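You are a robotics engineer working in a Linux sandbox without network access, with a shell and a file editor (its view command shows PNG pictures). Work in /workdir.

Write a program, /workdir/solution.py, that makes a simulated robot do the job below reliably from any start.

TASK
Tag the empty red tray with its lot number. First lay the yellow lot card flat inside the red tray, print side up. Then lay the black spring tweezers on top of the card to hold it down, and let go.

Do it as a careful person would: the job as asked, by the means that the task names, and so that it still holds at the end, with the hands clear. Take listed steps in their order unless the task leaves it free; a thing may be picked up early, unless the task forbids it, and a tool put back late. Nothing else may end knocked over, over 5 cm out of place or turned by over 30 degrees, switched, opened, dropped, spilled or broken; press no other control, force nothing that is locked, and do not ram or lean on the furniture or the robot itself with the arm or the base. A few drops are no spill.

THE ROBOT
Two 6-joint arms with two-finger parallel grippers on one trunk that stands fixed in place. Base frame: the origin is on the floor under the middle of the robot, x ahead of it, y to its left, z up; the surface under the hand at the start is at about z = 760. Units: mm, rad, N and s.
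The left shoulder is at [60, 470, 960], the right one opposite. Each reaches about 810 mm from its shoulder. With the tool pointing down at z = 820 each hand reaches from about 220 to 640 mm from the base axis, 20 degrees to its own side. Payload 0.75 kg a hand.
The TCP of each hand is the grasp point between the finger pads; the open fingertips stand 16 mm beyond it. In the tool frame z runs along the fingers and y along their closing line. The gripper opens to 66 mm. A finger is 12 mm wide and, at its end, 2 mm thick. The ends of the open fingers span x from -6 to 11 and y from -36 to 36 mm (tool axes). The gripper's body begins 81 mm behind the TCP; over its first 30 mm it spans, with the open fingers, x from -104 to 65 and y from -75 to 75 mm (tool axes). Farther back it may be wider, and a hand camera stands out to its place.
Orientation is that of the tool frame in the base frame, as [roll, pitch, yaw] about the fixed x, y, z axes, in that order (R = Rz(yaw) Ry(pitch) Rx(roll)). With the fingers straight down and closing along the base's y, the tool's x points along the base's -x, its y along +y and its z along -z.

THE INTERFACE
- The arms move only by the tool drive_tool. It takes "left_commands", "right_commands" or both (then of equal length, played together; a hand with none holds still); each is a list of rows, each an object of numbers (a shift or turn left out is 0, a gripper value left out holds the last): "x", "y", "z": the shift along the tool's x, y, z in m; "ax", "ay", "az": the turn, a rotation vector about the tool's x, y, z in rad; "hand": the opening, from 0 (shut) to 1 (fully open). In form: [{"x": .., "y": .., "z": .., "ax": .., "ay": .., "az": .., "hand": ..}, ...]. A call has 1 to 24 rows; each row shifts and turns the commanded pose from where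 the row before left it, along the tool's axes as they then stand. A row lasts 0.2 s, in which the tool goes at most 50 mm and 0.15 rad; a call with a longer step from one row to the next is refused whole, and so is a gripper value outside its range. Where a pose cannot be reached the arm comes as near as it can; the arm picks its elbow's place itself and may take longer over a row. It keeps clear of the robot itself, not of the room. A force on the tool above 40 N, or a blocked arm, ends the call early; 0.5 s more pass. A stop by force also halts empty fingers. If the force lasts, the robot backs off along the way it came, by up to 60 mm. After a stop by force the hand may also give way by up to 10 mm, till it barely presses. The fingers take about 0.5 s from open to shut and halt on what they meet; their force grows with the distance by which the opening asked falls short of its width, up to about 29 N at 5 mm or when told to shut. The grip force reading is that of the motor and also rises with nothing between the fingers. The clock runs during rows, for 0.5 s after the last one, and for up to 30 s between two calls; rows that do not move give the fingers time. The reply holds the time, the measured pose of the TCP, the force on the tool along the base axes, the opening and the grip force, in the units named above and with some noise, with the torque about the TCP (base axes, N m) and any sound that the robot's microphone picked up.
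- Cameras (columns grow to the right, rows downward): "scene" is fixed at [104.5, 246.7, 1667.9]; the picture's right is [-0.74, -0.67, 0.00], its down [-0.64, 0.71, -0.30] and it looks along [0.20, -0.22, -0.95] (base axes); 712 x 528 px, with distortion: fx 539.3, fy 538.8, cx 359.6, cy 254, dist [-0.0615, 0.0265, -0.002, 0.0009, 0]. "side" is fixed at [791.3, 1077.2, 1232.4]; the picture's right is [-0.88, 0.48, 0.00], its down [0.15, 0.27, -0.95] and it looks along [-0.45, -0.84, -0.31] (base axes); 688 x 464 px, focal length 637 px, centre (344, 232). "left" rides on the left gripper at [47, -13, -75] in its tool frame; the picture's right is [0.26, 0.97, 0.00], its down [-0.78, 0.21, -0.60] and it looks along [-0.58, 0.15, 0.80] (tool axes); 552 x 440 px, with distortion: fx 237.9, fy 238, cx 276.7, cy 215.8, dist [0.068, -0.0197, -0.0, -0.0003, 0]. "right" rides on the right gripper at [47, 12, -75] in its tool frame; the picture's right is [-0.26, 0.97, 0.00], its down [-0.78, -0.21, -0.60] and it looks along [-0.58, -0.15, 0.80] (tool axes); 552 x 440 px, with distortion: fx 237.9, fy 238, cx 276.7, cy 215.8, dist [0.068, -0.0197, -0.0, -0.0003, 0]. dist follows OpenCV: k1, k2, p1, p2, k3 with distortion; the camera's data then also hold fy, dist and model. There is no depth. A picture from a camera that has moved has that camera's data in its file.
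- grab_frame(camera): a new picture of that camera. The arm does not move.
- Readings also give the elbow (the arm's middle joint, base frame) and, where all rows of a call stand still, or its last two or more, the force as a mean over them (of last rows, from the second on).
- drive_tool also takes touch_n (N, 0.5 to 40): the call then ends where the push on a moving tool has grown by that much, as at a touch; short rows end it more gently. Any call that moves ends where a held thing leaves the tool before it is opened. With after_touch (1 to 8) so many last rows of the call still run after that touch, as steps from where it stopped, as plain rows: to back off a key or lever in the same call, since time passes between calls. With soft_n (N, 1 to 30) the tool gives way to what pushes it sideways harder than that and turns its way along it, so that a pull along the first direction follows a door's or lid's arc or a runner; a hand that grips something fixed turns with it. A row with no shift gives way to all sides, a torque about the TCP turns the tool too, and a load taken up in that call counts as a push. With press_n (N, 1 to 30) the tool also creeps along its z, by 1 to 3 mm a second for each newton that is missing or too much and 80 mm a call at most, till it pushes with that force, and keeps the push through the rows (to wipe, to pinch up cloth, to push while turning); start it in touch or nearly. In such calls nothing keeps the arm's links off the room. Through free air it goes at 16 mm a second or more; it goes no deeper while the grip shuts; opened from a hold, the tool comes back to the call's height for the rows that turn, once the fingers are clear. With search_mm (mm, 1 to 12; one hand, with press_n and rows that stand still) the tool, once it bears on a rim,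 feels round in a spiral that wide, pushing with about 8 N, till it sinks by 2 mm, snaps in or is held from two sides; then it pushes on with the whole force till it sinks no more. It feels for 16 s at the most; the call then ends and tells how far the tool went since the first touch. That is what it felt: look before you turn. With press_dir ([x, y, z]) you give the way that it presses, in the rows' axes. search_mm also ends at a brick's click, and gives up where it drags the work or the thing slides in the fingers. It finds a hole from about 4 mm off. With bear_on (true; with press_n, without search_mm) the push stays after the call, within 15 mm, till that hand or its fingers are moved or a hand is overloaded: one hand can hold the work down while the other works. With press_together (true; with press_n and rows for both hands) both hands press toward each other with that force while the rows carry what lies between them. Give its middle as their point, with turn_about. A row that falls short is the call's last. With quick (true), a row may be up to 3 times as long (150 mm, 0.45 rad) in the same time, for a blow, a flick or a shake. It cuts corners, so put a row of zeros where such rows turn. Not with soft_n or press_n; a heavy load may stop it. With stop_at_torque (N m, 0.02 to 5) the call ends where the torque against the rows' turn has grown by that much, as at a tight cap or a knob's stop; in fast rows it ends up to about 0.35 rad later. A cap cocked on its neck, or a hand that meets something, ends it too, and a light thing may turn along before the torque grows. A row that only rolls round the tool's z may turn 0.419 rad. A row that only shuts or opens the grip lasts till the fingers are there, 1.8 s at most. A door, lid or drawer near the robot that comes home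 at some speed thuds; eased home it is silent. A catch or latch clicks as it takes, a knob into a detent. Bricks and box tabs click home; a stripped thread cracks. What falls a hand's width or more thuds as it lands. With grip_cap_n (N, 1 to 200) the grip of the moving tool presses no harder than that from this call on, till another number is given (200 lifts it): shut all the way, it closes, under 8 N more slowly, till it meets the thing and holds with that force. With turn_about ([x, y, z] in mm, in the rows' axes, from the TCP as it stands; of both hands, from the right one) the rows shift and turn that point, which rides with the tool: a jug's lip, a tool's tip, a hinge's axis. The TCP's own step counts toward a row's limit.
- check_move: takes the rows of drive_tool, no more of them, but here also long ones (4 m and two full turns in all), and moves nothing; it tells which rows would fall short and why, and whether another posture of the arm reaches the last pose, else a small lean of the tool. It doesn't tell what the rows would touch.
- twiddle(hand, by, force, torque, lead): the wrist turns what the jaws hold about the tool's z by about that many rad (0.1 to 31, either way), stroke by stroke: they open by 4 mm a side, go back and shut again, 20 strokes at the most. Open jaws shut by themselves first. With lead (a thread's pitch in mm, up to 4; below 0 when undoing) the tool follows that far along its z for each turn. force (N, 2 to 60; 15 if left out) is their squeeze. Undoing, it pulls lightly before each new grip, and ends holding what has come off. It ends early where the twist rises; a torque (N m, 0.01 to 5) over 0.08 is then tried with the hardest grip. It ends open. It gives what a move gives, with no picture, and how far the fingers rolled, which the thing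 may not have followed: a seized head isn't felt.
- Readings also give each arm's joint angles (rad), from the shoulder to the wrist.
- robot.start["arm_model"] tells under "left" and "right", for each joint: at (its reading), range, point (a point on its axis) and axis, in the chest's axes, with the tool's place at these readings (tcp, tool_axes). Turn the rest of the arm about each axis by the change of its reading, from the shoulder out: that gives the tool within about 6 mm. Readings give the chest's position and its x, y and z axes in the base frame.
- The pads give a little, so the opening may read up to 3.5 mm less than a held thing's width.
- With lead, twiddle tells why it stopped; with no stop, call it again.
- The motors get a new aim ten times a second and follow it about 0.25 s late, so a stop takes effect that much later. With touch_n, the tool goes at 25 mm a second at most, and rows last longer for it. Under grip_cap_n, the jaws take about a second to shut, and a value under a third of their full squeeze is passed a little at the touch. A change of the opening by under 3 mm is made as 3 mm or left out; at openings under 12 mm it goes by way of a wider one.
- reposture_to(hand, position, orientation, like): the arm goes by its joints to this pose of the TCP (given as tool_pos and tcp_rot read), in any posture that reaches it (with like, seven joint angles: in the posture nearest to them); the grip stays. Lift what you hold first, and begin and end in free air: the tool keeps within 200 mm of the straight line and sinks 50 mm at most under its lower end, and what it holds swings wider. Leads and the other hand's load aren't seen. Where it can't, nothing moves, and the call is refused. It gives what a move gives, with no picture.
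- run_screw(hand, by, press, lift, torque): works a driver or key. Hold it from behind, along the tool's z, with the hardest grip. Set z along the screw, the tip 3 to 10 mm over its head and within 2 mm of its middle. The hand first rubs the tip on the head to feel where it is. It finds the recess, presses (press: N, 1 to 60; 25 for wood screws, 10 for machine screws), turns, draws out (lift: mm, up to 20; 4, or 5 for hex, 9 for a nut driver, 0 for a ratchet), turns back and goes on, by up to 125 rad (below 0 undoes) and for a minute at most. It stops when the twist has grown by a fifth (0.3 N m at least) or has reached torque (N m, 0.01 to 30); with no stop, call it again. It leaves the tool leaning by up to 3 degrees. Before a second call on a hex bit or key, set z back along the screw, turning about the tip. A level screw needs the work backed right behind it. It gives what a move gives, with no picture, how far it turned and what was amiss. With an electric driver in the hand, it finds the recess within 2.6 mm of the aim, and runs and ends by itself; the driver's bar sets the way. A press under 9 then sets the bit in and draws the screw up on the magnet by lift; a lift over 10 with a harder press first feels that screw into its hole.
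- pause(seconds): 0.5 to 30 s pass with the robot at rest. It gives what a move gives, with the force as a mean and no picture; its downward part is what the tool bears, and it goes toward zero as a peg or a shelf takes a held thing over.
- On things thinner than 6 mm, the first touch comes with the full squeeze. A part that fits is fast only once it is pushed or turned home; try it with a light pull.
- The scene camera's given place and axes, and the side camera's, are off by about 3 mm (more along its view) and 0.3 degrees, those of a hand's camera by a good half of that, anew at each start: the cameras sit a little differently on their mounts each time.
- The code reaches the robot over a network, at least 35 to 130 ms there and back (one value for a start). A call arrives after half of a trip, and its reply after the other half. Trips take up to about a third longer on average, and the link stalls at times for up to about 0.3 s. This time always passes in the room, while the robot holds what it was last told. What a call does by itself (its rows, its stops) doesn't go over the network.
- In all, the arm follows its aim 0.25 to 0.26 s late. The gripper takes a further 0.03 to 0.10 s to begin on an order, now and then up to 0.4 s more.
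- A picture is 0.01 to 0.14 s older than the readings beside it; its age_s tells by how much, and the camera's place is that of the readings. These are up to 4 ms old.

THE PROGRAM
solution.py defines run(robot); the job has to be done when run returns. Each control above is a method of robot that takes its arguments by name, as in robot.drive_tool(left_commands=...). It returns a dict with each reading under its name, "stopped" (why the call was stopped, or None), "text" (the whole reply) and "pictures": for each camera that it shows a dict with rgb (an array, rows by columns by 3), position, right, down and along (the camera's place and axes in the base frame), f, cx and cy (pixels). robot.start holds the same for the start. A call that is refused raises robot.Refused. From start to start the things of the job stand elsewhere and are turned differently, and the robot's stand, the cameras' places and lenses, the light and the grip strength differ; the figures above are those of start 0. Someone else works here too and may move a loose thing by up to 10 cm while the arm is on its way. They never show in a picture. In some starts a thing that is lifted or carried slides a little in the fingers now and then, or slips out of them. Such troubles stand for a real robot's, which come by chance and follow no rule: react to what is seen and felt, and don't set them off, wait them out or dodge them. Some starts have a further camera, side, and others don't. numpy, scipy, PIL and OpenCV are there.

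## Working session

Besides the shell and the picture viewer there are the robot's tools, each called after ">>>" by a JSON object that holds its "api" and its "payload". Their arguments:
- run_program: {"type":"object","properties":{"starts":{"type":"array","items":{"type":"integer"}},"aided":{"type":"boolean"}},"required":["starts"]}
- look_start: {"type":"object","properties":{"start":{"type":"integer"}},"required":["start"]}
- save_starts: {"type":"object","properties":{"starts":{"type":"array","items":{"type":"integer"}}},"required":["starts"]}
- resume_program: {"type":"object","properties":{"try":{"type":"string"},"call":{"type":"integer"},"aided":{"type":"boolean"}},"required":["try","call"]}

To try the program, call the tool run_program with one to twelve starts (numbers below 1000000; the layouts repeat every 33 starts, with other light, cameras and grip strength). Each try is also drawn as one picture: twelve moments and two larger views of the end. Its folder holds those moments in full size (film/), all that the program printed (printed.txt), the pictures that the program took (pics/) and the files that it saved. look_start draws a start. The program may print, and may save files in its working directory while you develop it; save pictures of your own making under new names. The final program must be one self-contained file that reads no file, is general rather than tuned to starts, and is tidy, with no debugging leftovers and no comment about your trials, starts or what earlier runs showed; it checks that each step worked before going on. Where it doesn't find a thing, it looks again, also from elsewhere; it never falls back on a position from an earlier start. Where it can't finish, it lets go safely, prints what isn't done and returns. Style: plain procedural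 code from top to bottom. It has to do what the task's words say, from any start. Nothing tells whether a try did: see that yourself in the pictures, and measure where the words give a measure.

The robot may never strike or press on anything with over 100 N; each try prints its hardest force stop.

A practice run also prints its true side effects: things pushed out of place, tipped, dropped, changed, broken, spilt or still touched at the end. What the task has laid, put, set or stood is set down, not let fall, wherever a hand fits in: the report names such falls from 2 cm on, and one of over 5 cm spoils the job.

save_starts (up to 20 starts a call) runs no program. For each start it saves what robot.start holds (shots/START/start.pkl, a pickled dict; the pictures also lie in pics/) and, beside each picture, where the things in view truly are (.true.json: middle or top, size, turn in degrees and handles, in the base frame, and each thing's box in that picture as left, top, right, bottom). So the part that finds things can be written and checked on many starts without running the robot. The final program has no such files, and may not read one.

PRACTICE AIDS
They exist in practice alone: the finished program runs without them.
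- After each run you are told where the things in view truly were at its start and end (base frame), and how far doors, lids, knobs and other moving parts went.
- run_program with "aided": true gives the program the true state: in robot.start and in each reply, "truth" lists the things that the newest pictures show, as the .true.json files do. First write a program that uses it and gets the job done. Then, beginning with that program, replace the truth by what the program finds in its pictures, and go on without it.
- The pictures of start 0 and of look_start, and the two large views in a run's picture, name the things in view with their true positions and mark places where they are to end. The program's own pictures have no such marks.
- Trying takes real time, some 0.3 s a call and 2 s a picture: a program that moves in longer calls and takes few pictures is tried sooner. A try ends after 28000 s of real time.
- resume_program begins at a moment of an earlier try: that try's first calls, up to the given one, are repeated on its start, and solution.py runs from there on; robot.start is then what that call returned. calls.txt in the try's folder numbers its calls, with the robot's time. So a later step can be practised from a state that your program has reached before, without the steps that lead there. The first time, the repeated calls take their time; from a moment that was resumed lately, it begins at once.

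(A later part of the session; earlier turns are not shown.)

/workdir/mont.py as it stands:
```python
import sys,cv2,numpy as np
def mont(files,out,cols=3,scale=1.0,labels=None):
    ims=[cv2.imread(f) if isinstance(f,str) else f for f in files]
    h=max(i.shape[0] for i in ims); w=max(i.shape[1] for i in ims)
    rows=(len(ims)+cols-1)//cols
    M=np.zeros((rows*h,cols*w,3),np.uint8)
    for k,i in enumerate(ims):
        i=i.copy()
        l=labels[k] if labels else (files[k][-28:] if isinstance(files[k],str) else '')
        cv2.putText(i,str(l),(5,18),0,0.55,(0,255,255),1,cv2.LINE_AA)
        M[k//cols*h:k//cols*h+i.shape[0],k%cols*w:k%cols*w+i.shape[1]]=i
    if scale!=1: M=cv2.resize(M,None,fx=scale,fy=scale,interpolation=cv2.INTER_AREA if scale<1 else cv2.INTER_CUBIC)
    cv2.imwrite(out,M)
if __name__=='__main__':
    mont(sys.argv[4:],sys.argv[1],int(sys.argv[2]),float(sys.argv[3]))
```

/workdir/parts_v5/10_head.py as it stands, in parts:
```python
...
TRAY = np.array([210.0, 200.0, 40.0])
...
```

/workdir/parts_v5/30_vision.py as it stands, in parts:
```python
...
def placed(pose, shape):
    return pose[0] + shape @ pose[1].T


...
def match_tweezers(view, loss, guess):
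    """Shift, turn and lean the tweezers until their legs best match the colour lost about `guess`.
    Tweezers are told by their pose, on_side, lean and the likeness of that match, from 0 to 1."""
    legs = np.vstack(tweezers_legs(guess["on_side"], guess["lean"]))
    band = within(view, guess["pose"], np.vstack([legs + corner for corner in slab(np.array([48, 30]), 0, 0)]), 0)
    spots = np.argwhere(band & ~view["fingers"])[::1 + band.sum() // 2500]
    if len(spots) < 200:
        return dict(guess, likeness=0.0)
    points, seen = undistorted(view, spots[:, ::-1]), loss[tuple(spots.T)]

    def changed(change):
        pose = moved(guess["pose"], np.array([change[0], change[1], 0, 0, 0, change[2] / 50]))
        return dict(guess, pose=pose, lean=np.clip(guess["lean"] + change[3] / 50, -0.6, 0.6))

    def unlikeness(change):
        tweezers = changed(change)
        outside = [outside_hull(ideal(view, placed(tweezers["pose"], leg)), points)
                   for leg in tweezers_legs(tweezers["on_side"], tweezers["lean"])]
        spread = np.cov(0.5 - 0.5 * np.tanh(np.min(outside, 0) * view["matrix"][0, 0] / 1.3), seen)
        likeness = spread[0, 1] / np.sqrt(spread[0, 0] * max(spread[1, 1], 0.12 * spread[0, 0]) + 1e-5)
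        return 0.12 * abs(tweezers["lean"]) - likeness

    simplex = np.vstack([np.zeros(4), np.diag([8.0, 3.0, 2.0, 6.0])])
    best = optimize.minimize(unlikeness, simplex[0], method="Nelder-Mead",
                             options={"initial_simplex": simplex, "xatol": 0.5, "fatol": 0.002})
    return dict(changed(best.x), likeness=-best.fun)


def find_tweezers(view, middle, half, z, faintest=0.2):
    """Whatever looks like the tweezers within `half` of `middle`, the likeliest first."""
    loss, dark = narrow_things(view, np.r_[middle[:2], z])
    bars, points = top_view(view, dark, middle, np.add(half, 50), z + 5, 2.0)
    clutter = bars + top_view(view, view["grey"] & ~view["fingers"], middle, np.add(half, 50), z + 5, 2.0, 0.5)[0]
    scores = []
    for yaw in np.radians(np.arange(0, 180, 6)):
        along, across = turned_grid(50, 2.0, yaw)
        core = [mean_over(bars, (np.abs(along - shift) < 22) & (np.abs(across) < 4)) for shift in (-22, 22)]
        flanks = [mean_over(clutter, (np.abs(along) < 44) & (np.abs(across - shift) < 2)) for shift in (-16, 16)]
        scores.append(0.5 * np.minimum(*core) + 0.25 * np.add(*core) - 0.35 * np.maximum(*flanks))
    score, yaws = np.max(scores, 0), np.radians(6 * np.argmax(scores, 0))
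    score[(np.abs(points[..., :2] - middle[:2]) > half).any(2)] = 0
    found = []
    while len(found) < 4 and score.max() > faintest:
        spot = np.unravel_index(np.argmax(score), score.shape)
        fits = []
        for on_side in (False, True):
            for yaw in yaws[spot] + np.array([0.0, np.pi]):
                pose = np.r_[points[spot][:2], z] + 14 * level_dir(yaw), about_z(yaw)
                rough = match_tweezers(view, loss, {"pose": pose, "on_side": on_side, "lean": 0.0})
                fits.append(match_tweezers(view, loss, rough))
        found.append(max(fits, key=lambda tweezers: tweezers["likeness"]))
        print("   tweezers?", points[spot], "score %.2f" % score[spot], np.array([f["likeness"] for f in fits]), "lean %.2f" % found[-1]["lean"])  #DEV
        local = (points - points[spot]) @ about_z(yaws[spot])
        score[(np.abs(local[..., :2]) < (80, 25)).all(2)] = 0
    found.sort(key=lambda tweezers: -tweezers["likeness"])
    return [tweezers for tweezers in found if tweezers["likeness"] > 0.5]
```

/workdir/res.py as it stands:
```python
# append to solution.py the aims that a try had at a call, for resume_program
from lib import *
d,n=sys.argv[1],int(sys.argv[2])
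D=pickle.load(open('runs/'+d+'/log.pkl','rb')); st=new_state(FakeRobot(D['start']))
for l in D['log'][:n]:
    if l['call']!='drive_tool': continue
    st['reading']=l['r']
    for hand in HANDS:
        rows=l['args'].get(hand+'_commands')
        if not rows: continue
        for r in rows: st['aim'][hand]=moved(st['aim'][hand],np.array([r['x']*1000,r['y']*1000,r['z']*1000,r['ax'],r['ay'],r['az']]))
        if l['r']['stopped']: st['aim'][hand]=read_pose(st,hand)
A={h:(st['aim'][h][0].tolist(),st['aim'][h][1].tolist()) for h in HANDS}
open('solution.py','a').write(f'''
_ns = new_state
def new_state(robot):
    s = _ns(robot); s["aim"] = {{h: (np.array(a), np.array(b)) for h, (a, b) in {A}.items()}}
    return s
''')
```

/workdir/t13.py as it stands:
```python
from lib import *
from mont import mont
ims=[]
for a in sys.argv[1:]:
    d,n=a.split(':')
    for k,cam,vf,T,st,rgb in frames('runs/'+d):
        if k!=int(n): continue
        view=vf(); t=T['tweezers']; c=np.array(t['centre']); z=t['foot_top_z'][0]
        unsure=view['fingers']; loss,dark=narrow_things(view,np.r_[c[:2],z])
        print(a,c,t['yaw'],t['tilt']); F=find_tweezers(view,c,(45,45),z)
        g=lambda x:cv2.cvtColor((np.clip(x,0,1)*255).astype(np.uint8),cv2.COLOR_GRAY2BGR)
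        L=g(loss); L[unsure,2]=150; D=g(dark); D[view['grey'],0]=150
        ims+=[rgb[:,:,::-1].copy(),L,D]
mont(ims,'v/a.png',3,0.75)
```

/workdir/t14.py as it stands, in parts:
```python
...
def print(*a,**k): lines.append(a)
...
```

>>> {"api": "run_program", "payload": {"starts": [68,77,97,78,87,67], "aided": true}}

```text
start 68: the program ran to its end; ended at 158 s after 83 calls; force stops 0; side effects: none; picture: runs/024_start68/film.png
truly, at the start (base frame, mm): lot 041 route card middle [420.0, -133.0, 827.0], turned -90.0 degrees; red reject tray top [400.0, 60.0, 764.0], turned -90.0 degrees; tweezers middle [351.0, 190.0, 761.0], turned -1.0 degrees; box of nitrile gloves middle [420.0, -193.0, 793.0], turned -90.0 degrees; bench lamp switch middle [542.0, -80.0, 1090.0], turned to 12.0 degrees (shut -12.0, open 12.0); tweezer leg middle [348.0, 190.0, 770.0], turned to 10.6 degrees (shut 11.0, open 0.0); red reject tray middle [400.0, 60.0, 780.0], turned -90.0 degrees; tare key middle [528.0, 110.0, 786.0], slid to -0.0 (shut 0.0, open 2.0); circuit board panel middle [540.0, -435.0, 769.0], turned 180.0 degrees; bench scale middle [650.0, 190.0, 786.0], turned -90.0 degrees; reject stamp middle [720.0, -60.0, 795.0], turned -90.0 degrees; cardboard cover sheet middle [466.0, -571.0, 803.0], turned -90.0 degrees; pass stamp middle [720.0, 20.0, 795.0], turned -90.0 degrees
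truly, at the end (base frame, mm): lot 041 route card middle [403.0, 30.0, 765.0], turned -90.0 degrees; red reject tray top [400.0, 60.0, 764.0], turned -90.0 degrees; tweezers middle [402.0, 28.0, 767.0], turned -89.0 degrees; plastic separator sheet middle [429.0, -601.0, 800.0], turned -90.0 degrees; cardboard cover sheet middle [466.0, -571.0, 803.0], turned -90.0 degrees; circuit board panel middle [540.0, -435.0, 769.0], turned 180.0 degrees
truly, parts that move: bench lamp switch turns from -12 (shut) to 12 (open) degrees: 12 at the start, 12 to 12 on the way, 12 at the end; tweezer leg turns from 11 (shut) to 0 (open) degrees: 10.6 at the start, 9 to 10.7 on the way, 10.6 at the end; tare key slides from 0 (shut) to 2 (open) mm: -0 at the start, -0 to -0 on the way, -0 at the end
Setback: the card has been moved
The card lies in the tray and the tweezers lie on it.

start 77: the program ran to its end; ended at 124 s after 72 calls; force stops 0; side effects: none; picture: runs/024_start77/film.png
truly, at the start (base frame, mm): lot 041 route card middle [420.0, -83.0, 827.0], turned -90.0 degrees; red reject tray top [362.0, 130.0, 764.0], turned 7.0 degrees; tweezers middle [394.0, 268.0, 761.0], turned 1.0 degrees; red reject tray middle [362.0, 130.0, 780.0], turned 7.0 degrees; tweezer leg middle [391.0, 268.0, 770.0], turned to 10.6 degrees (shut 11.0, open 0.0); bench lamp switch middle [542.0, -30.0, 1090.0], turned to 12.0 degrees (shut -12.0, open 12.0); tare key middle [528.0, 160.0, 786.0], slid to -0.0 (shut 0.0, open 2.0); box of nitrile gloves middle [420.0, -143.0, 793.0], turned -90.0 degrees; bench scale middle [650.0, 240.0, 786.0], turned -90.0 degrees; pass stamp middle [720.0, 70.0, 795.0], turned -90.0 degrees
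truly, at the end (base frame, mm): lot 041 route card middle [361.0, 109.0, 765.0], turned -84.0 degrees; red reject tray top [362.0, 130.0, 764.0], turned 7.0 degrees; tweezers middle [362.0, 111.0, 767.0], turned -84.0 degrees; plastic separator sheet middle [430.0, -551.0, 800.0], turned -90.0 degrees; cardboard cover sheet middle [467.0, -521.0, 803.0], turned -90.0 degrees; circuit board panel middle [365.0, -385.0, 769.0], turned 179.0 degrees
truly, parts that move: tweezer leg turns from 11 (shut) to 0 (open) degrees: 10.6 at the start, 9.5 to 10.7 on the way, 10.6 at the end; bench lamp switch turns from -12 (shut) to 12 (open) degrees: 12 at the start, 12 to 12 on the way, 12 at the end; tare key slides from 0 (shut) to 2 (open) mm: -0 at the start, -0 to -0 on the way, -0 at the end
The card lies in the tray and the tweezers lie on it.

start 97: the program ran to its end; ended at 225 s after 113 calls; force stops 0; side effects: none; picture: runs/024_start97/film.png
truly, at the start (base frame, mm): lot 041 route card middle [420.0, -133.0, 827.0], turned -90.0 degrees; red reject tray top [347.0, 93.0, 764.0], turned -75.0 degrees; tweezers middle [392.0, 239.0, 761.0], turned 0.0 degrees; bench lamp switch middle [542.0, -80.0, 1090.0], turned to 12.0 degrees (shut -12.0, open 12.0); red reject tray middle [347.0, 93.0, 780.0], turned -75.0 degrees; tweezer leg middle [389.0, 239.0, 770.0], turned to 10.6 degrees (shut 11.0, open 0.0); box of nitrile gloves middle [420.0, -193.0, 793.0], turned -90.0 degrees; tare key middle [528.0, 110.0, 786.0], slid to -0.0 (shut 0.0, open 2.0); bench scale middle [650.0, 190.0, 786.0], turned -90.0 degrees
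truly, at the end (base frame, mm): lot 041 route card middle [362.0, 66.0, 765.0], turned -71.0 degrees; red reject tray top [347.0, 93.0, 764.0], turned -75.0 degrees; tweezers middle [361.0, 66.0, 771.0], turned -72.0 degrees; plastic separator sheet middle [430.0, -601.0, 800.0], turned -90.0 degrees; cardboard cover sheet middle [467.0, -571.0, 803.0], turned -90.0 degrees; plastic separator sheet middle [448.0, -605.0, 779.0], turned -90.0 degrees; circuit board panel middle [540.0, -435.0, 769.0], turned 180.0 degrees
truly, parts that move: bench lamp switch turns from -12 (shut) to 12 (open) degrees: 12 at the start, 12 to 12 on the way, 12 at the end; tweezer leg turns from 11 (shut) to 0 (open) degrees: 10.6 at the start, -0 to 10.7 on the way, 10.7 at the end; tare key slides from 0 (shut) to 2 (open) mm: -0 at the start, -0 to -0 on the way, -0 at the end; top pedestal drawer slides from 0 (shut) to 455 (open) mm: 0 at the start, 0 to 0 on the way, 0 at the end
Setback: the left arm was stopped: stopped in row 3 (left hand): the held thing left the tool; the c
Setback: the tweezers are not in the hand
Setback: the tweezers are not in the hand
The card lies in the tray and the tweezers lie on it.

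start 78: the program ran to its end; ended at 89 s after 51 calls; force stops 0; side effects: none; picture: runs/024_start78/film.png
truly, at the start (base frame, mm): lot 041 route card middle [420.0, -83.0, 827.0], turned -90.0 degrees; red reject tray top [386.0, 139.0, 764.0], turned 10.0 degrees; tweezers middle [495.0, 338.0, 761.0], turned 81.0 degrees; bench lamp switch middle [542.0, -30.0, 1090.0], turned to 12.0 degrees (shut -12.0, open 12.0); red reject tray middle [386.0, 139.0, 780.0], turned 10.0 degrees; box of nitrile gloves middle [420.0, -143.0, 793.0], turned -90.0 degrees; tare key middle [528.0, 160.0, 786.0], slid to -0.0 (shut 0.0, open 2.0); tweezer leg middle [495.0, 335.0, 770.0], turned to 10.6 degrees (shut 11.0, open 0.0); bench scale middle [650.0, 240.0, 786.0], turned -90.0 degrees
truly, at the end (base frame, mm): lot 041 route card middle [393.0, 116.0, 765.0], turned -80.0 degrees; red reject tray top [386.0, 139.0, 764.0], turned 10.0 degrees; tweezers middle [388.0, 120.0, 767.0], turned 100.0 degrees; plastic separator sheet middle [430.0, -551.0, 800.0], turned -90.0 degrees; cardboard cover sheet middle [467.0, -521.0, 803.0], turned -90.0 degrees; plastic separator sheet middle [448.0, -555.0, 779.0], turned -90.0 degrees; circuit board panel middle [540.0, -385.0, 769.0], turned 180.0 degrees
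truly, parts that move: bench lamp switch turns from -12 (shut) to 12 (open) degrees: 12 at the start, 12 to 12 on the way, 12 at the end; tare key slides from 0 (shut) to 2 (open) mm: -0 at the start, -0 to -0 on the way, -0 at the end; tweezer leg turns from 11 (shut) to 0 (open) degrees: 10.6 at the start, 10.3 to 10.6 on the way, 10.6 at the end
The card lies in the tray and the tweezers lie on it.

start 87: the program ran to its end; ended at 124 s after 68 calls; force stops 0; side effects: none; picture: runs/024_start87/film.png
truly, at the start (base frame, mm): lot 041 route card middle [420.0, -83.0, 827.0], turned -90.0 degrees; red reject tray top [398.0, 89.0, 764.0], turned -5.0 degrees; tweezers middle [493.0, 324.0, 761.0], turned 84.0 degrees; box of nitrile gloves middle [420.0, -143.0, 793.0], turned -90.0 degrees; bench lamp switch middle [542.0, -30.0, 1090.0], turned to 12.0 degrees (shut -12.0, open 12.0); red reject tray middle [398.0, 89.0, 780.0], turned -5.0 degrees; tare key middle [528.0, 160.0, 786.0], slid to -0.0 (shut 0.0, open 2.0); tweezer leg middle [493.0, 320.0, 770.0], turned to 10.6 degrees (shut 11.0, open 0.0); bench scale middle [650.0, 240.0, 786.0], turned -90.0 degrees; circuit board panel middle [365.0, -385.0, 769.0], turned 179.0 degrees; pass stamp middle [720.0, 70.0, 795.0], turned -90.0 degrees; reject stamp middle [720.0, -10.0, 795.0], turned -90.0 degrees; circuit board panel middle [540.0, -385.0, 769.0], turned 180.0 degrees
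truly, at the end (base frame, mm): lot 041 route card middle [403.0, 69.0, 765.0], turned -96.0 degrees; red reject tray top [398.0, 89.0, 764.0], turned -5.0 degrees; tweezers middle [405.0, 74.0, 767.0], turned 84.0 degrees; plastic separator sheet middle [430.0, -551.0, 800.0], turned -90.0 degrees; cardboard cover sheet middle [467.0, -521.0, 803.0], turned -90.0 degrees; plastic separator sheet middle [448.0, -555.0, 779.0], turned -90.0 degrees; circuit board panel middle [365.0, -385.0, 769.0], turned 179.0 degrees; circuit board panel middle [540.0, -385.0, 769.0], turned 180.0 degrees
truly, parts that move: bench lamp switch turns from -12 (shut) to 12 (open) degrees: 12 at the start, 12 to 12 on the way, 12 at the end; tare key slides from 0 (shut) to 2 (open) mm: -0 at the start, -0 to -0 on the way, -0 at the end; tweezer leg turns from 11 (shut) to 0 (open) degrees: 10.6 at the start, 10.3 to 10.7 on the way, 10.6 at the end; top pedestal drawer slides from 0 (shut) to 455 (open) mm: 0 at the start, 0 to 0 on the way, 0 at the end
The card lies in the tray and the tweezers lie on it.

start 67: the program ran to its end; ended at 139 s after 79 calls; force stops 0; side effects: none; picture: runs/024_start67/film.png
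truly, at the start (base frame, mm): lot 041 route card middle [420.0, -83.0, 827.0], turned -90.0 degrees; red reject tray top [353.0, 142.0, 764.0], turned 167.0 degrees; tweezers middle [469.0, 350.0, 761.0], turned 122.0 degrees; bench lamp switch middle [542.0, -30.0, 1090.0], turned to 12.0 degrees (shut -12.0, open 12.0); box of nitrile gloves middle [420.0, -143.0, 793.0], turned -90.0 degrees; red reject tray middle [353.0, 142.0, 780.0], turned 167.0 degrees; tweezer leg middle [471.0, 347.0, 770.0], turned to 10.6 degrees (shut 11.0, open 0.0); tare key middle [528.0, 160.0, 786.0], slid to -0.0 (shut 0.0, open 2.0); bench scale middle [650.0, 240.0, 786.0], turned -90.0 degrees
truly, at the end (base frame, mm): lot 041 route card middle [352.0, 123.0, 765.0], turned -104.0 degrees; red reject tray top [353.0, 142.0, 764.0], turned 167.0 degrees; tweezers middle [353.0, 128.0, 767.0], turned 76.0 degrees; plastic separator sheet middle [430.0, -551.0, 800.0], turned -90.0 degrees; cardboard cover sheet middle [467.0, -521.0, 803.0], turned -90.0 degrees; plastic separator sheet middle [448.0, -555.0, 779.0], turned -90.0 degrees; circuit board panel middle [365.0, -385.0, 769.0], turned 179.0 degrees
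truly, parts that move: bench lamp switch turns from -12 (shut) to 12 (open) degrees: 12 at the start, 12 to 12 on the way, 12 at the end; tweezer leg turns from 11 (shut) to 0 (open) degrees: 10.6 at the start, 10.5 to 10.6 on the way, 10.6 at the end; tare key slides from 0 (shut) to 2 (open) mm: -0 at the start, -0 to -0 on the way, -0 at the end; top pedestal drawer slides from 0 (shut) to 455 (open) mm: 0 at the start, 0 to 0 on the way, 0 at the end
Setback: the card is no longer where it was
The card lies in the tray and the tweezers lie on it.
```

```bash
cd /workdir && grep -v "correct\|touch\|ease\|laying\|truth  " runs/024_start97/trace.txt | cut -c1-190 | tail -70
```

```text
[41]    tweezers? [362.93 248.46 765.  ] score 0.35 [0.79 0.74 0.87 0.39] lean -0.00
[41]    tweezers? [368.93 212.46 765.  ] score 0.25 [0.56 0.55 0.63 0.66] lean 0.00
[41]   tweezers found 110.0 [-2.27  2.25  0.  ] 0.9999279318308122 True lean -0.00
[43]   tweezers seen [ 1.08 -0.5   0.  ] likeness 0.83 lean -0.02
[45]   tweezers seen [-2.3  -0.34  0.  ] likeness 0.85 lean -0.36
[47] tweezers width 0.0 [-1.1   0.72 16.6 ]
[47]    truth taken 47 tweezers [389.0, 252.0, 765.0] 9.0 90 [760.0, 770.0]
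[47]    truth pressed 47 tweezers [389.0, 252.0, 765.0] 9.0 90 [760.0, 770.0]
[48]    truth dragged 48 tweezers [389.0, 252.0, 765.0] 9.0 90 [760.0, 770.0]
[52] survey tray [348.44  96.59 760.  ] 105 card [356.87  68.2  767.61] room 8.2 share 1.00
[52]    tweezers? [367. 248. 765.] score 0.37 [0.81 0.78 0.84 0.68] lean 0.00
[52]    tweezers? [379.  72. 765.] score 0.20 [0.58 0.63 0.39 0.41] lean -0.00
[52] way 2.4 clear 6.4 gap 28 hold -10 [  0.   0. -10.]
[52] drag (14.0, array([-2.26, 29.91,  0.  ]))
[52] tweezers [392.55 249.56 760.  ] True lean 0.00 like 0.84 cramped True
[54]    tweezers? [363.55 248.56 765.  ] score 0.36 [0.78 0.74 0.87 0.39] lean -0.01
[54]    tweezers? [371.55 212.56 765.  ] score 0.24 [0.56 0.54 0.6  0.68] lean -0.00
[54]   tweezers found 110.0 [-3.22  2.2   0.  ] 0.9998982267876686 True lean -0.01
[56]   tweezers seen [ 1.16 -0.71  0.  ] likeness 0.81 lean -0.05
[58]   tweezers seen [-1.62  0.02  0.  ] likeness 0.85 lean -0.34
[60] tweezers width 0.0 [-1.47 -0.35 16.1 ]
[60]    truth taken 60 tweezers [389.0, 252.0, 765.0] 9.0 90 [760.0, 770.0]
[60]    truth pressed 60 tweezers [389.0, 252.0, 765.0] 9.0 90 [760.0, 770.0]
[61]    truth dragged 61 tweezers [389.0, 252.0, 765.0] 9.0 90 [760.0, 770.0]
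[65] survey tray [348.45  96.56 760.  ] 105 card [356.83  68.28 767.47] room 8.3 share 1.00
[65]    tweezers? [367. 248. 765.] score 0.37 [0.81 0.78 0.84 0.68] lean 0.00
[65]    tweezers? [393.  12. 765.] score 0.20 [0.53 0.58 0.49 0.46] lean 0.00
[65]    tweezers? [379.  72. 765.] score 0.20 [0.58 0.62 0.38 0.41] lean 0.00
[65] way 2.4 clear 6.4 gap 28 hold -10 [  0.   0. -10.]
[65] tweezers [392.7  249.68 760.  ] True lean 0.00 like 0.84 cramped False
[67]    tweezers? [361.7  248.68 765.  ] score 0.36 [0.8  0.77 0.86 0.4 ] lean -0.12
[67]    tweezers? [359.7  210.68 765.  ] score 0.25 [0.56 0.56 0.61 0.66] lean -0.00
[67]   tweezers found 110.0 [-4.64  2.8   0.  ] 0.9996371540841187 True lean -0.12
[69]   tweezers seen [ 2.47 -1.31  0.  ] likeness 0.83 lean -0.08
[71]   tweezers seen [-1.64 -0.12  0.  ] likeness 0.84 lean -0.33
[73] tweezers width 0.0 [-2.29  0.03 14.31]
[73]    truth taken 73 tweezers [389.0, 252.0, 765.0] 9.0 90 [760.0, 770.0]
[74] Setback: the tweezers are not in the hand
[77] survey tray [348.45  96.56 760.  ] 105 card [356.88  68.2  767.69] room 8.3 share 1.00
[77]    tweezers? [367. 248. 765.] score 0.37 [0.81 0.78 0.84 0.68] lean -0.00
[77]    tweezers? [379.  72. 765.] score 0.20 [0.58 0.63 0.39 0.4 ] lean -0.00
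[77] way 2.4 clear 6.4 gap 28 hold -10 [  0.   0. -10.]
[77] tweezers [392.33 249.64 760.  ] True lean -0.00 like 0.84 cramped False
[79]    tweezers? [363.33 248.64 765.  ] score 0.35 [0.78 0.77 0.86 0.39] lean -0.01
[79]    tweezers? [363.33 210.64 765.  ] score 0.22 [0.53 0.53 0.58 0.63] lean -0.00
[79]   tweezers found 110.0 [-2.79  2.21  0.  ] 0.9999300673240857 True lean -0.01
[81]   tweezers seen [-1.65 -0.48  0.  ] likeness 0.82 lean -0.35
[83]   tweezers seen [ 1.44 -0.37  0.  ] likeness 0.82 lean -0.28
[86] tweezers width 0.0 [ 0.87  0.36 12.61]
[86]    truth taken 86 tweezers [389.0, 252.0, 765.0] 9.0 90 [760.0, 770.0]
[87] Setback: the tweezers are not in the hand
[90] survey tray [348.45  96.58 760.  ] 105 card [356.87  68.17 767.76] room 8.2 share 1.00
[90]    tweezers? [367. 248. 765.] score 0.37 [0.81 0.78 0.84 0.68] lean -0.00
[90]    tweezers? [379.  72. 765.] score 0.20 [0.58 0.63 0.39 0.42] lean 0.00
[90] way 2.4 clear 6.4 gap 28 hold -10 [  0.   0. -10.]
[90] tweezers [392.35 249.67 760.  ] True lean -0.00 like 0.84 cramped False
[92]    tweezers? [363.35 248.67 765.  ] score 0.35 [0.79 0.75 0.86 0.48] lean -0.00
[92]    tweezers? [363.35 210.67 765.  ] score 0.24 [0.52 0.53 0.62 0.65] lean -0.00
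[92]   tweezers found 110.0 [-2.3   1.93  0.  ] 0.9998928103872963 True lean -0.00
[94]   tweezers seen [ 0.2  -0.38  0.  ] likeness 0.81 lean -0.00
[96]   tweezers seen [ 0.61 -0.66  0.  ] likeness 0.79 lean 0.00
[101] tweezers width 1.9 [-0.89 -0.52  0.04]
[101]    truth taken 101 tweezers [389.0, 247.0, 766.0] 4.0 79 [760.0, 771.0]
[103]    truth carried 103 tweezers [355.0, 65.0, 879.0] -73.0 80 [874.0, 885.0]
[104]   sight left 397 share 1.00 off 2.6 thing [-0.16  0.44  0.  ] offsets [-0.7  -0.14  0.23  1.29 -0.5  -2.06]
[109]    truth set 109 tweezers [355.0, 65.0, 771.0] -74.0 81 [766.0, 777.0]
[113] survey tray [348.38  96.6  760.  ] 105 card [363.87  67.94 765.49] room 4.0 share 1.00
[113]    tweezers? [355.74  86.25 771.  ] score 0.38 [0.74 0.78 0.55 0.82] lean -0.00
[113]    tweezers? [387.74  70.25 771.  ] score 0.21 [0.55 0.59 0.39 0.39] lean 0.00
[113] The card lies in the tray and the tweezers lie on it.
```

View /workdir/runs/024_start97/film.png

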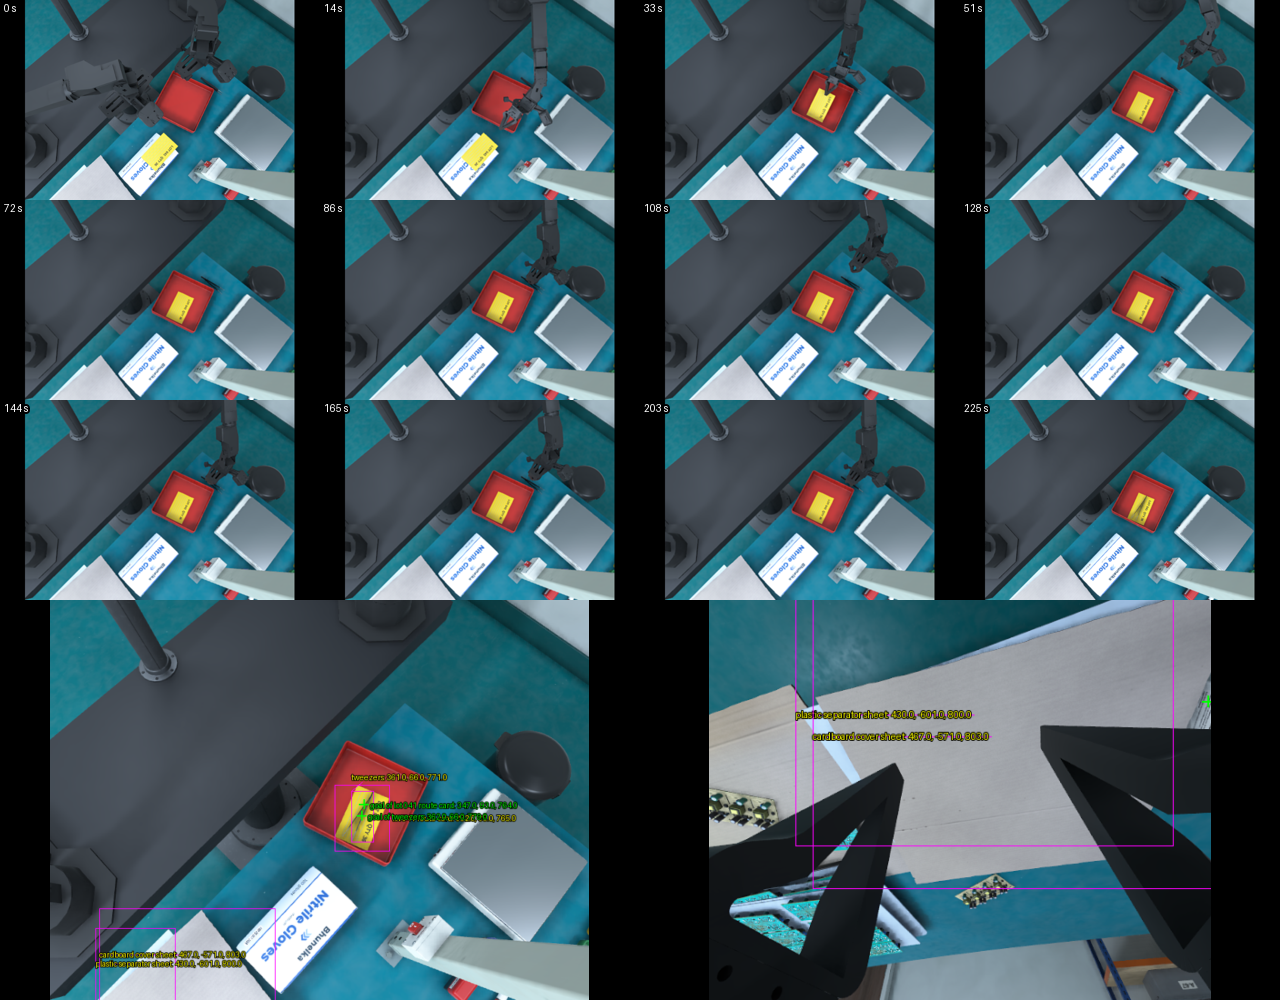

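```bash
cd /workdir && grep -v "laying\|truth  " runs/024_start97/trace.txt | cut -c1-190 | awk -F'[][]' '$2>=20 && $2<=41' | head -70; cat hov.py; for s in 68 77 87 67; do echo == $s; grep "way\|drag\|width\|truth [a-z]" runs/024_start$s/trace.txt | cut -c1-150; done
```

```text
[24] survey tray [348.49  96.52 760.  ] 105 card [356.91  68.15 767.97] room 8.4 share 1.00
[24]    tweezers? [389. 240. 765.] score 0.63 [0.95 0.9  0.72 0.77] lean -0.00
[24]    tweezers? [379.  72. 765.] score 0.21 [0.59 0.63 0.39 0.42] lean -0.00
[24] way 5.7 clear 7.4 gap 21 hold 0 [  0.   0. -26.]
[24] drag (14.0, array([ 0.08, 40.  ,  0.  ]))
[24] tweezers [393.43 240.87 760.  ] False lean -0.00 like 0.95 cramped True
[26]    tweezers? [374.43 241.87 765.  ] score 0.64 [0.97 0.89 0.74 0.56] lean 0.00
[26]    tweezers? [364.43 207.87 765.  ] score 0.23 [0.36 0.45 0.34 0.41] lean -0.00
[26]   tweezers found 110.0 [-3.34 -0.7   0.  ] 0.9999980681747437 False lean 0.00
[27]    correct [392.6  247.19 841.86] [-0.34 -2.59  0.9 ] [-9.3, 6.2, 4.2]
[28]   tweezers seen [ 2.31 -0.22  0.  ] likeness 0.97 lean -0.01
[29]    correct [394.95 246.96 805.86] [-2.22 -1.76 -1.  ] [1.4, -0.4, 6.4]
[30]    correct [394.95 246.96 805.86] [-0.83  0.04 -1.4 ] [-3.0, 1.0, 5.8]
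[31]   tweezers seen [ 0.38 -0.16  0.  ] likeness 0.98 lean -0.03
[33]   touch 2.0 [ 1.04 -3.88  1.11] 6.7 [-3.4, 1.1, 10.4]
[34]   ease [ 1.04 -3.78  1.01] [-3.6, 0.7, 6.3]
[35] tweezers width 7.4 [ 0.8  -2.19  0.  ]
[35]    truth taken 35 tweezers [391.0, 240.0, 762.0] 6.0 11 [760.0, 764.0]
[35]    truth pressed 35 tweezers [391.0, 240.0, 762.0] 6.0 11 [760.0, 764.0]
[36] STOP stopped in row 3 (left hand): the held thing left the tool; the commanded pose is now the measured one []
[36] Setback: the left arm was stopped: stopped in row 3 (left hand): the held thing left the tool; the commanded pose is now the measured one
[39] survey tray [348.43  96.56 760.  ] 105 card [356.89  68.16 767.91] room 8.3 share 1.00
[39]    tweezers? [367. 248. 765.] score 0.37 [0.81 0.78 0.84 0.68] lean 0.00
[39]    tweezers? [379.  72. 765.] score 0.20 [0.58 0.63 0.39 0.41] lean -0.00
[39] way 2.4 clear 6.4 gap 28 hold -10 [  0.   0. -10.]
[39] drag (14.0, array([-2.19, 29.92,  0.  ]))
[39] tweezers [391.93 249.46 760.  ] True lean 0.00 like 0.84 cramped True
[41]    tweezers? [362.93 248.46 765.  ] score 0.35 [0.79 0.74 0.87 0.39] lean -0.00
[41]    tweezers? [368.93 212.46 765.  ] score 0.25 [0.56 0.55 0.63 0.66] lean 0.00
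[41]   tweezers found 110.0 [-2.27  2.25  0.  ] 0.9999279318308122 True lean -0.00
import sys,glob,pickle,numpy as np,cv2
from mont import mont
ims=[];lab=[]
for a in sys.argv[1:]:
    d,k=a.split(':'); D=pickle.load(open('runs/'+d+'/log.pkl','rb')); l=D['log'][int(k)-1]
    ims.append(l['r']['pictures']['left']['rgb'][:,:,::-1].copy()); lab.append(a)
mont(ims,'v/a.png',3,0.75,labels=lab)
== 68
[42] way 2.5 clear 5.0 gap 21 hold 0 [  0.   0. -10.]
[42] drag (14.0, array([ 0.79, 39.99,  0.  ]))
[55] tweezers width 9.1 [-0.7  -0.1   0.29]
[55]    truth taken 55 tweezers [351.0, 189.0, 762.0] -1.0 6 [760.0, 763.0]
[55]    truth pressed 55 tweezers [351.0, 189.0, 762.0] -1.0 6 [760.0, 763.0]
[56]    truth dragged 56 tweezers [353.0, 227.0, 766.0] -1.0 7 [764.0, 768.0]
[60] way 0.3 clear 20.5 gap 21 hold 0 [0. 0. 0.]
[71] tweezers width 8.8 [0.02 0.9  0.96]
[71]    truth taken 71 tweezers [354.0, 226.0, 762.0] -2.0 3 [760.0, 764.0]
[73]    truth carried 73 tweezers [405.0, 24.0, 872.0] -89.0 0 [871.0, 873.0]
[79]    truth set 79 tweezers [402.0, 27.0, 768.0] -90.0 1 [767.0, 770.0]
== 77
[30] way 2.4 clear 5.2 gap 21 hold 0 [  0.   0. -10.]
[30] drag (14.0, array([-0.31, 30.  ,  0.  ]))
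[42] tweezers width 8.7 [-1.62 -0.55  0.51]
[42]    truth taken 42 tweezers [394.0, 269.0, 762.0] 1.0 4 [760.0, 763.0]
[42]    truth pressed 42 tweezers [394.0, 269.0, 762.0] 1.0 4 [760.0, 763.0]
[43]    truth dragged 43 tweezers [396.0, 297.0, 765.0] 1.0 4 [763.0, 767.0]
[47] way 0.2 clear 18.0 gap 21 hold 0 [0. 0. 0.]
[60] tweezers width 9.2 [0.3  0.35 1.09]
[60]    truth taken 60 tweezers [396.0, 298.0, 762.0] 1.0 0 [760.0, 763.0]
[62]    truth carried 62 tweezers [366.0, 108.0, 870.0] -84.0 1 [869.0, 872.0]
[68]    truth set 68 tweezers [366.0, 112.0, 768.0] -83.0 1 [766.0, 769.0]
== 87
[27] way 2.8 clear 11.3 gap 21 hold 0 [180.   0.  10.]
[27] drag (14.0, array([-19.89,   2.09,   0.  ]))
[39] tweezers width 9.1 [-2.34  1.47  0.13]
[39]    truth taken 39 tweezers [491.0, 324.0, 762.0] 84.0 9 [760.0, 764.0]
[39]    truth pressed 39 tweezers [491.0, 324.0, 762.0] 84.0 9 [760.0, 764.0]
[40]    truth dragged 40 tweezers [472.0, 323.0, 765.0] 84.0 10 [762.0, 767.0]
[44] way 0.7 clear 19.2 gap 21 hold 0 [180.   0.   0.]
[56] tweezers width 9.1 [-2.67 -0.6   0.53]
[56]    truth taken 56 tweezers [470.0, 324.0, 762.0] 84.0 1 [760.0, 763.0]
[58]    truth carried 58 tweezers [407.0, 72.0, 872.0] 85.0 0 [870.0, 873.0]
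[64]    truth set 64 tweezers [403.0, 75.0, 768.0] 85.0 1 [766.0, 769.0]
== 67
[56] way 0.4 clear 18.2 gap 21 hold 0 [180.   0.   0.]
[67] tweezers width 9.0 [-0.39  0.09 -1.19]
[67]    truth taken 67 tweezers [468.0, 349.0, 761.0] 123.0 1 [760.0, 763.0]
[69]    truth carried 69 tweezers [356.0, 127.0, 871.0] 76.0 1 [869.0, 873.0]
[75]    truth set 75 tweezers [353.0, 128.0, 768.0] 76.0 0 [766.0, 769.0]
```

```bash
cd /workdir && python3 hov.py 024_start97:41 024_start97:43 024_start97:45 024_start97:58 024_start97:81 024_start97:96
```

```text
(no output)
```

View /workdir/v/a.png

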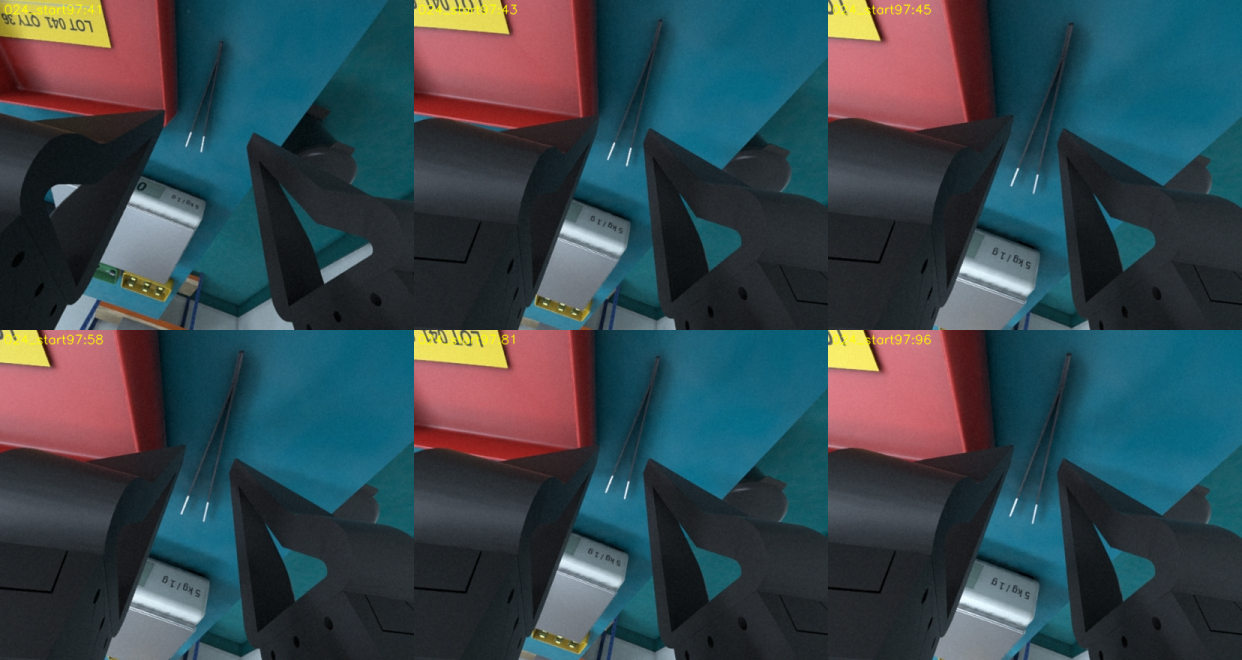

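```bash
cd /workdir && cat > room.py <<'E'
import glob,re,sys,numpy as np
out=[]
for d in sorted(glob.glob('runs/*_start*')):
    if int(d[5:8])<int(sys.argv[1]): continue
    try: t=open(d+'/trace.txt').read()
    except: continue
    r=[float(x) for x in re.findall(r'survey tray.*room (-?[\d.]+)',t) if float(x)>-15]
    if r: out.append((r[0],r[-1],d[5:]))
a=np.array([o[:2] for o in out]); print(len(a),a.mean(0),a.std(0),a.min(0),a.max(0))
print(sorted(out)[:8])
E
python3 room.py 12
```

```text
52 [11.49807692  9.64038462] [2.7309121  3.64154762] [5.2 0.8] [19.8 20. ]
[(5.2, 3.3, '012_start12'), (5.5, 4.2, '014_start15'), (5.5, 5.5, '013_start15'), (6.2, 6.6, '024_start68'), (7.3, 7.2, '016_start48'), (7.6, 2.7, '018_start12'), (8.4, 4.0, '024_start97'), (9.0, 9.0, '016_start64')]
```

```bash
cd /workdir && python3 - <<'E'
p='parts/30_vision.py'
s=open(p).read()
s=s.replace('''    Tweezers are told by their pose, on_side, lean and the likeness of that match, from 0 to 1."""''','''    Tweezers are told by their pose, on_side, lean (up to steepest) and the match's likeness, from 0 to 1."""''')
s=s.replace('''        return dict(guess, pose=pose, lean=np.clip(guess["lean"] + change[3] / 50, -0.6, 0.6))''','''        lean = np.clip(guess["lean"] + change[3] / 50, -guess["steepest"], guess["steepest"])
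        return dict(guess, pose=pose, lean=lean)''')
s=s.replace('''def find_tweezers(view, middle, half, z, faintest=0.2):
    """Whatever looks like the tweezers within `half` of `middle`, the likeliest first."""''','''def steepest_lean(tray, pose):
    """Tweezers can lean only where they come near the tray's wall."""
    points = placed(pose, np.outer(np.linspace(-65, 65, 14), [1.0, 0.0, 0.0]))
    from_wall = (np.abs((points - tray[0]) @ tray[1])[:, :2] - TRAY[:2] / 2).max(1)
    return 0.6 if np.abs(from_wall).min() < 16 else 0.0


def find_tweezers(view, tray, middle, half, z, faintest=0.2):
    """Whatever looks like the tweezers within `half` of `middle`, the likeliest first."""''')
s=s.replace('''                rough = match_tweezers(view, loss, {"pose": pose, "on_side": on_side, "lean": 0.0})
                fits.append(match_tweezers(view, loss, rough))''','''                guess = {"pose": pose, "on_side": on_side, "lean": 0.0, "steepest": steepest_lean(tray, pose)}
                fits.append(match_tweezers(view, loss, match_tweezers(view, loss, guess)))''')
open(p,'w').write(s)
E
grep -n "find_tweezers\|spot_tweezers\|approach_tweezers\|pinch_tweezers\|tweezers_on_card" parts/*.py t13.py t14.py res.py; cat t14.py
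```

```text
parts/30_vision.py:345:def find_tweezers(view, tray, middle, half, z, faintest=0.2):
parts/40_job.py:377:def spot_tweezers(state, tweezers, grip):
parts/40_job.py:385:        for seen in find_tweezers(look(state, "left"), middle, (45, 45), middle[2], 0.08):
parts/40_job.py:393:def approach_tweezers(state, tweezers, plan):
parts/40_job.py:398:    tweezers = spot_tweezers(state, tweezers, grip)
parts/40_job.py:413:def pinch_tweezers(state, tweezers, plan):
parts/40_job.py:416:    grasp, height = approach_tweezers(state, tweezers, plan)
parts/40_job.py:436:        start = pinch_tweezers(state, tweezers, plan)
parts/40_job.py:440:        start, height = approach_tweezers(state, tweezers, plan)
parts/40_job.py:470:    grasp = pinch_tweezers(state, tweezers, plan)
parts/40_job.py:487:def tweezers_on_card(view, card):
parts/40_job.py:490:               for tweezers in find_tweezers(view, card[0], (70, 70), TRAY_FLOOR + 2))
parts/40_job.py:500:    tweezers = max(find_tweezers(view, np.array([450.0, 0.0, 0.0]), (195, 560), BENCH_Z), key=trust, default=None)
parts/40_job.py:558:            elif not (state["laid"] and tweezers_on_card(scene["view"], scene["card"])):
t13.py:10:        print(a,c,t['yaw'],t['tilt']); F=find_tweezers(view,c,(45,45),z)
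t14.py:15:    f=find_tweezers(v,np.array([450.,0,0]),(195,560),z) if s['cam']=='scene' else find_tweezers(v,c,(45,45),z,0.08)
import sys,pickle,builtins,glob,time
src=''.join(open(f).read() for f in sorted(glob.glob('parts/*.py')))
for a,b in zip(sys.argv[3::2],sys.argv[4::2]):
    assert a in src,a; src=src.replace(a,b)
exec(src)
lines=[]
def print(*a,**k): lines.append(a)
class R:
    def grab_frame(s,camera): return s.reply
S=[s for s in pickle.load(open('set.pkl','rb')) if s['cam']==sys.argv[1]]
res={}
for s in S:
    r=R(); r.start=s['start']; r.reply=s['reply']; st=new_state(r); st['reading']=s['last']
    v=look(st,s['cam']); t=s['t']; c=np.array(t['centre']); z=min(t['foot_top_z'][0],765); lines.clear()
    f=find_tweezers(v,np.array([450.,0,0]),(195,560),z) if s['cam']=='scene' else find_tweezers(v,c,(45,45),z,0.08)
    ok=lambda x:np.linalg.norm(x['pose'][0][:2]-c[:2])<28 and abs(wrap(heading(x['pose'][1][:,0])-np.radians(t['yaw']),np.pi))<0.25
    good=[x for x in f if ok(x)]; bad=[x['likeness'] for x in f if not ok(x)]
    sc=[float(l[2][6:]) for l in lines if np.linalg.norm(l[1][:2]-c[:2])<45]
    g=good[0] if good else None
    res[s['name']]=(t['tilt'],t['centre'][2],max(sc,default=0),g['likeness'] if g else 0,max(bad,default=0),g['on_side'] if g else None,
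       abs(wrap(heading(g['pose'][1][:,0])-np.radians(t['yaw'])))>1 if g else None,g['lean'] if g else 0)
pickle.dump(res,open(f'res_{sys.argv[1]}_{sys.argv[2]}.pkl','wb'))
for n,x in res.items():
    if x[2]<0.25 or x[3]<0.75 or x[4]>x[3]-0.08 or x[6] or x[5]!=(60<x[0]<120): builtins.print(n,'tilt %d z %d score %.2f like %.2f false %.2f side %s flipped %s lean %.2f'%x)
builtins.print('n',len(res),'median score %.2f like %.2f'%(np.median([x[2] for x in res.values()]),np.median([x[3] for x in res.values()])))
```

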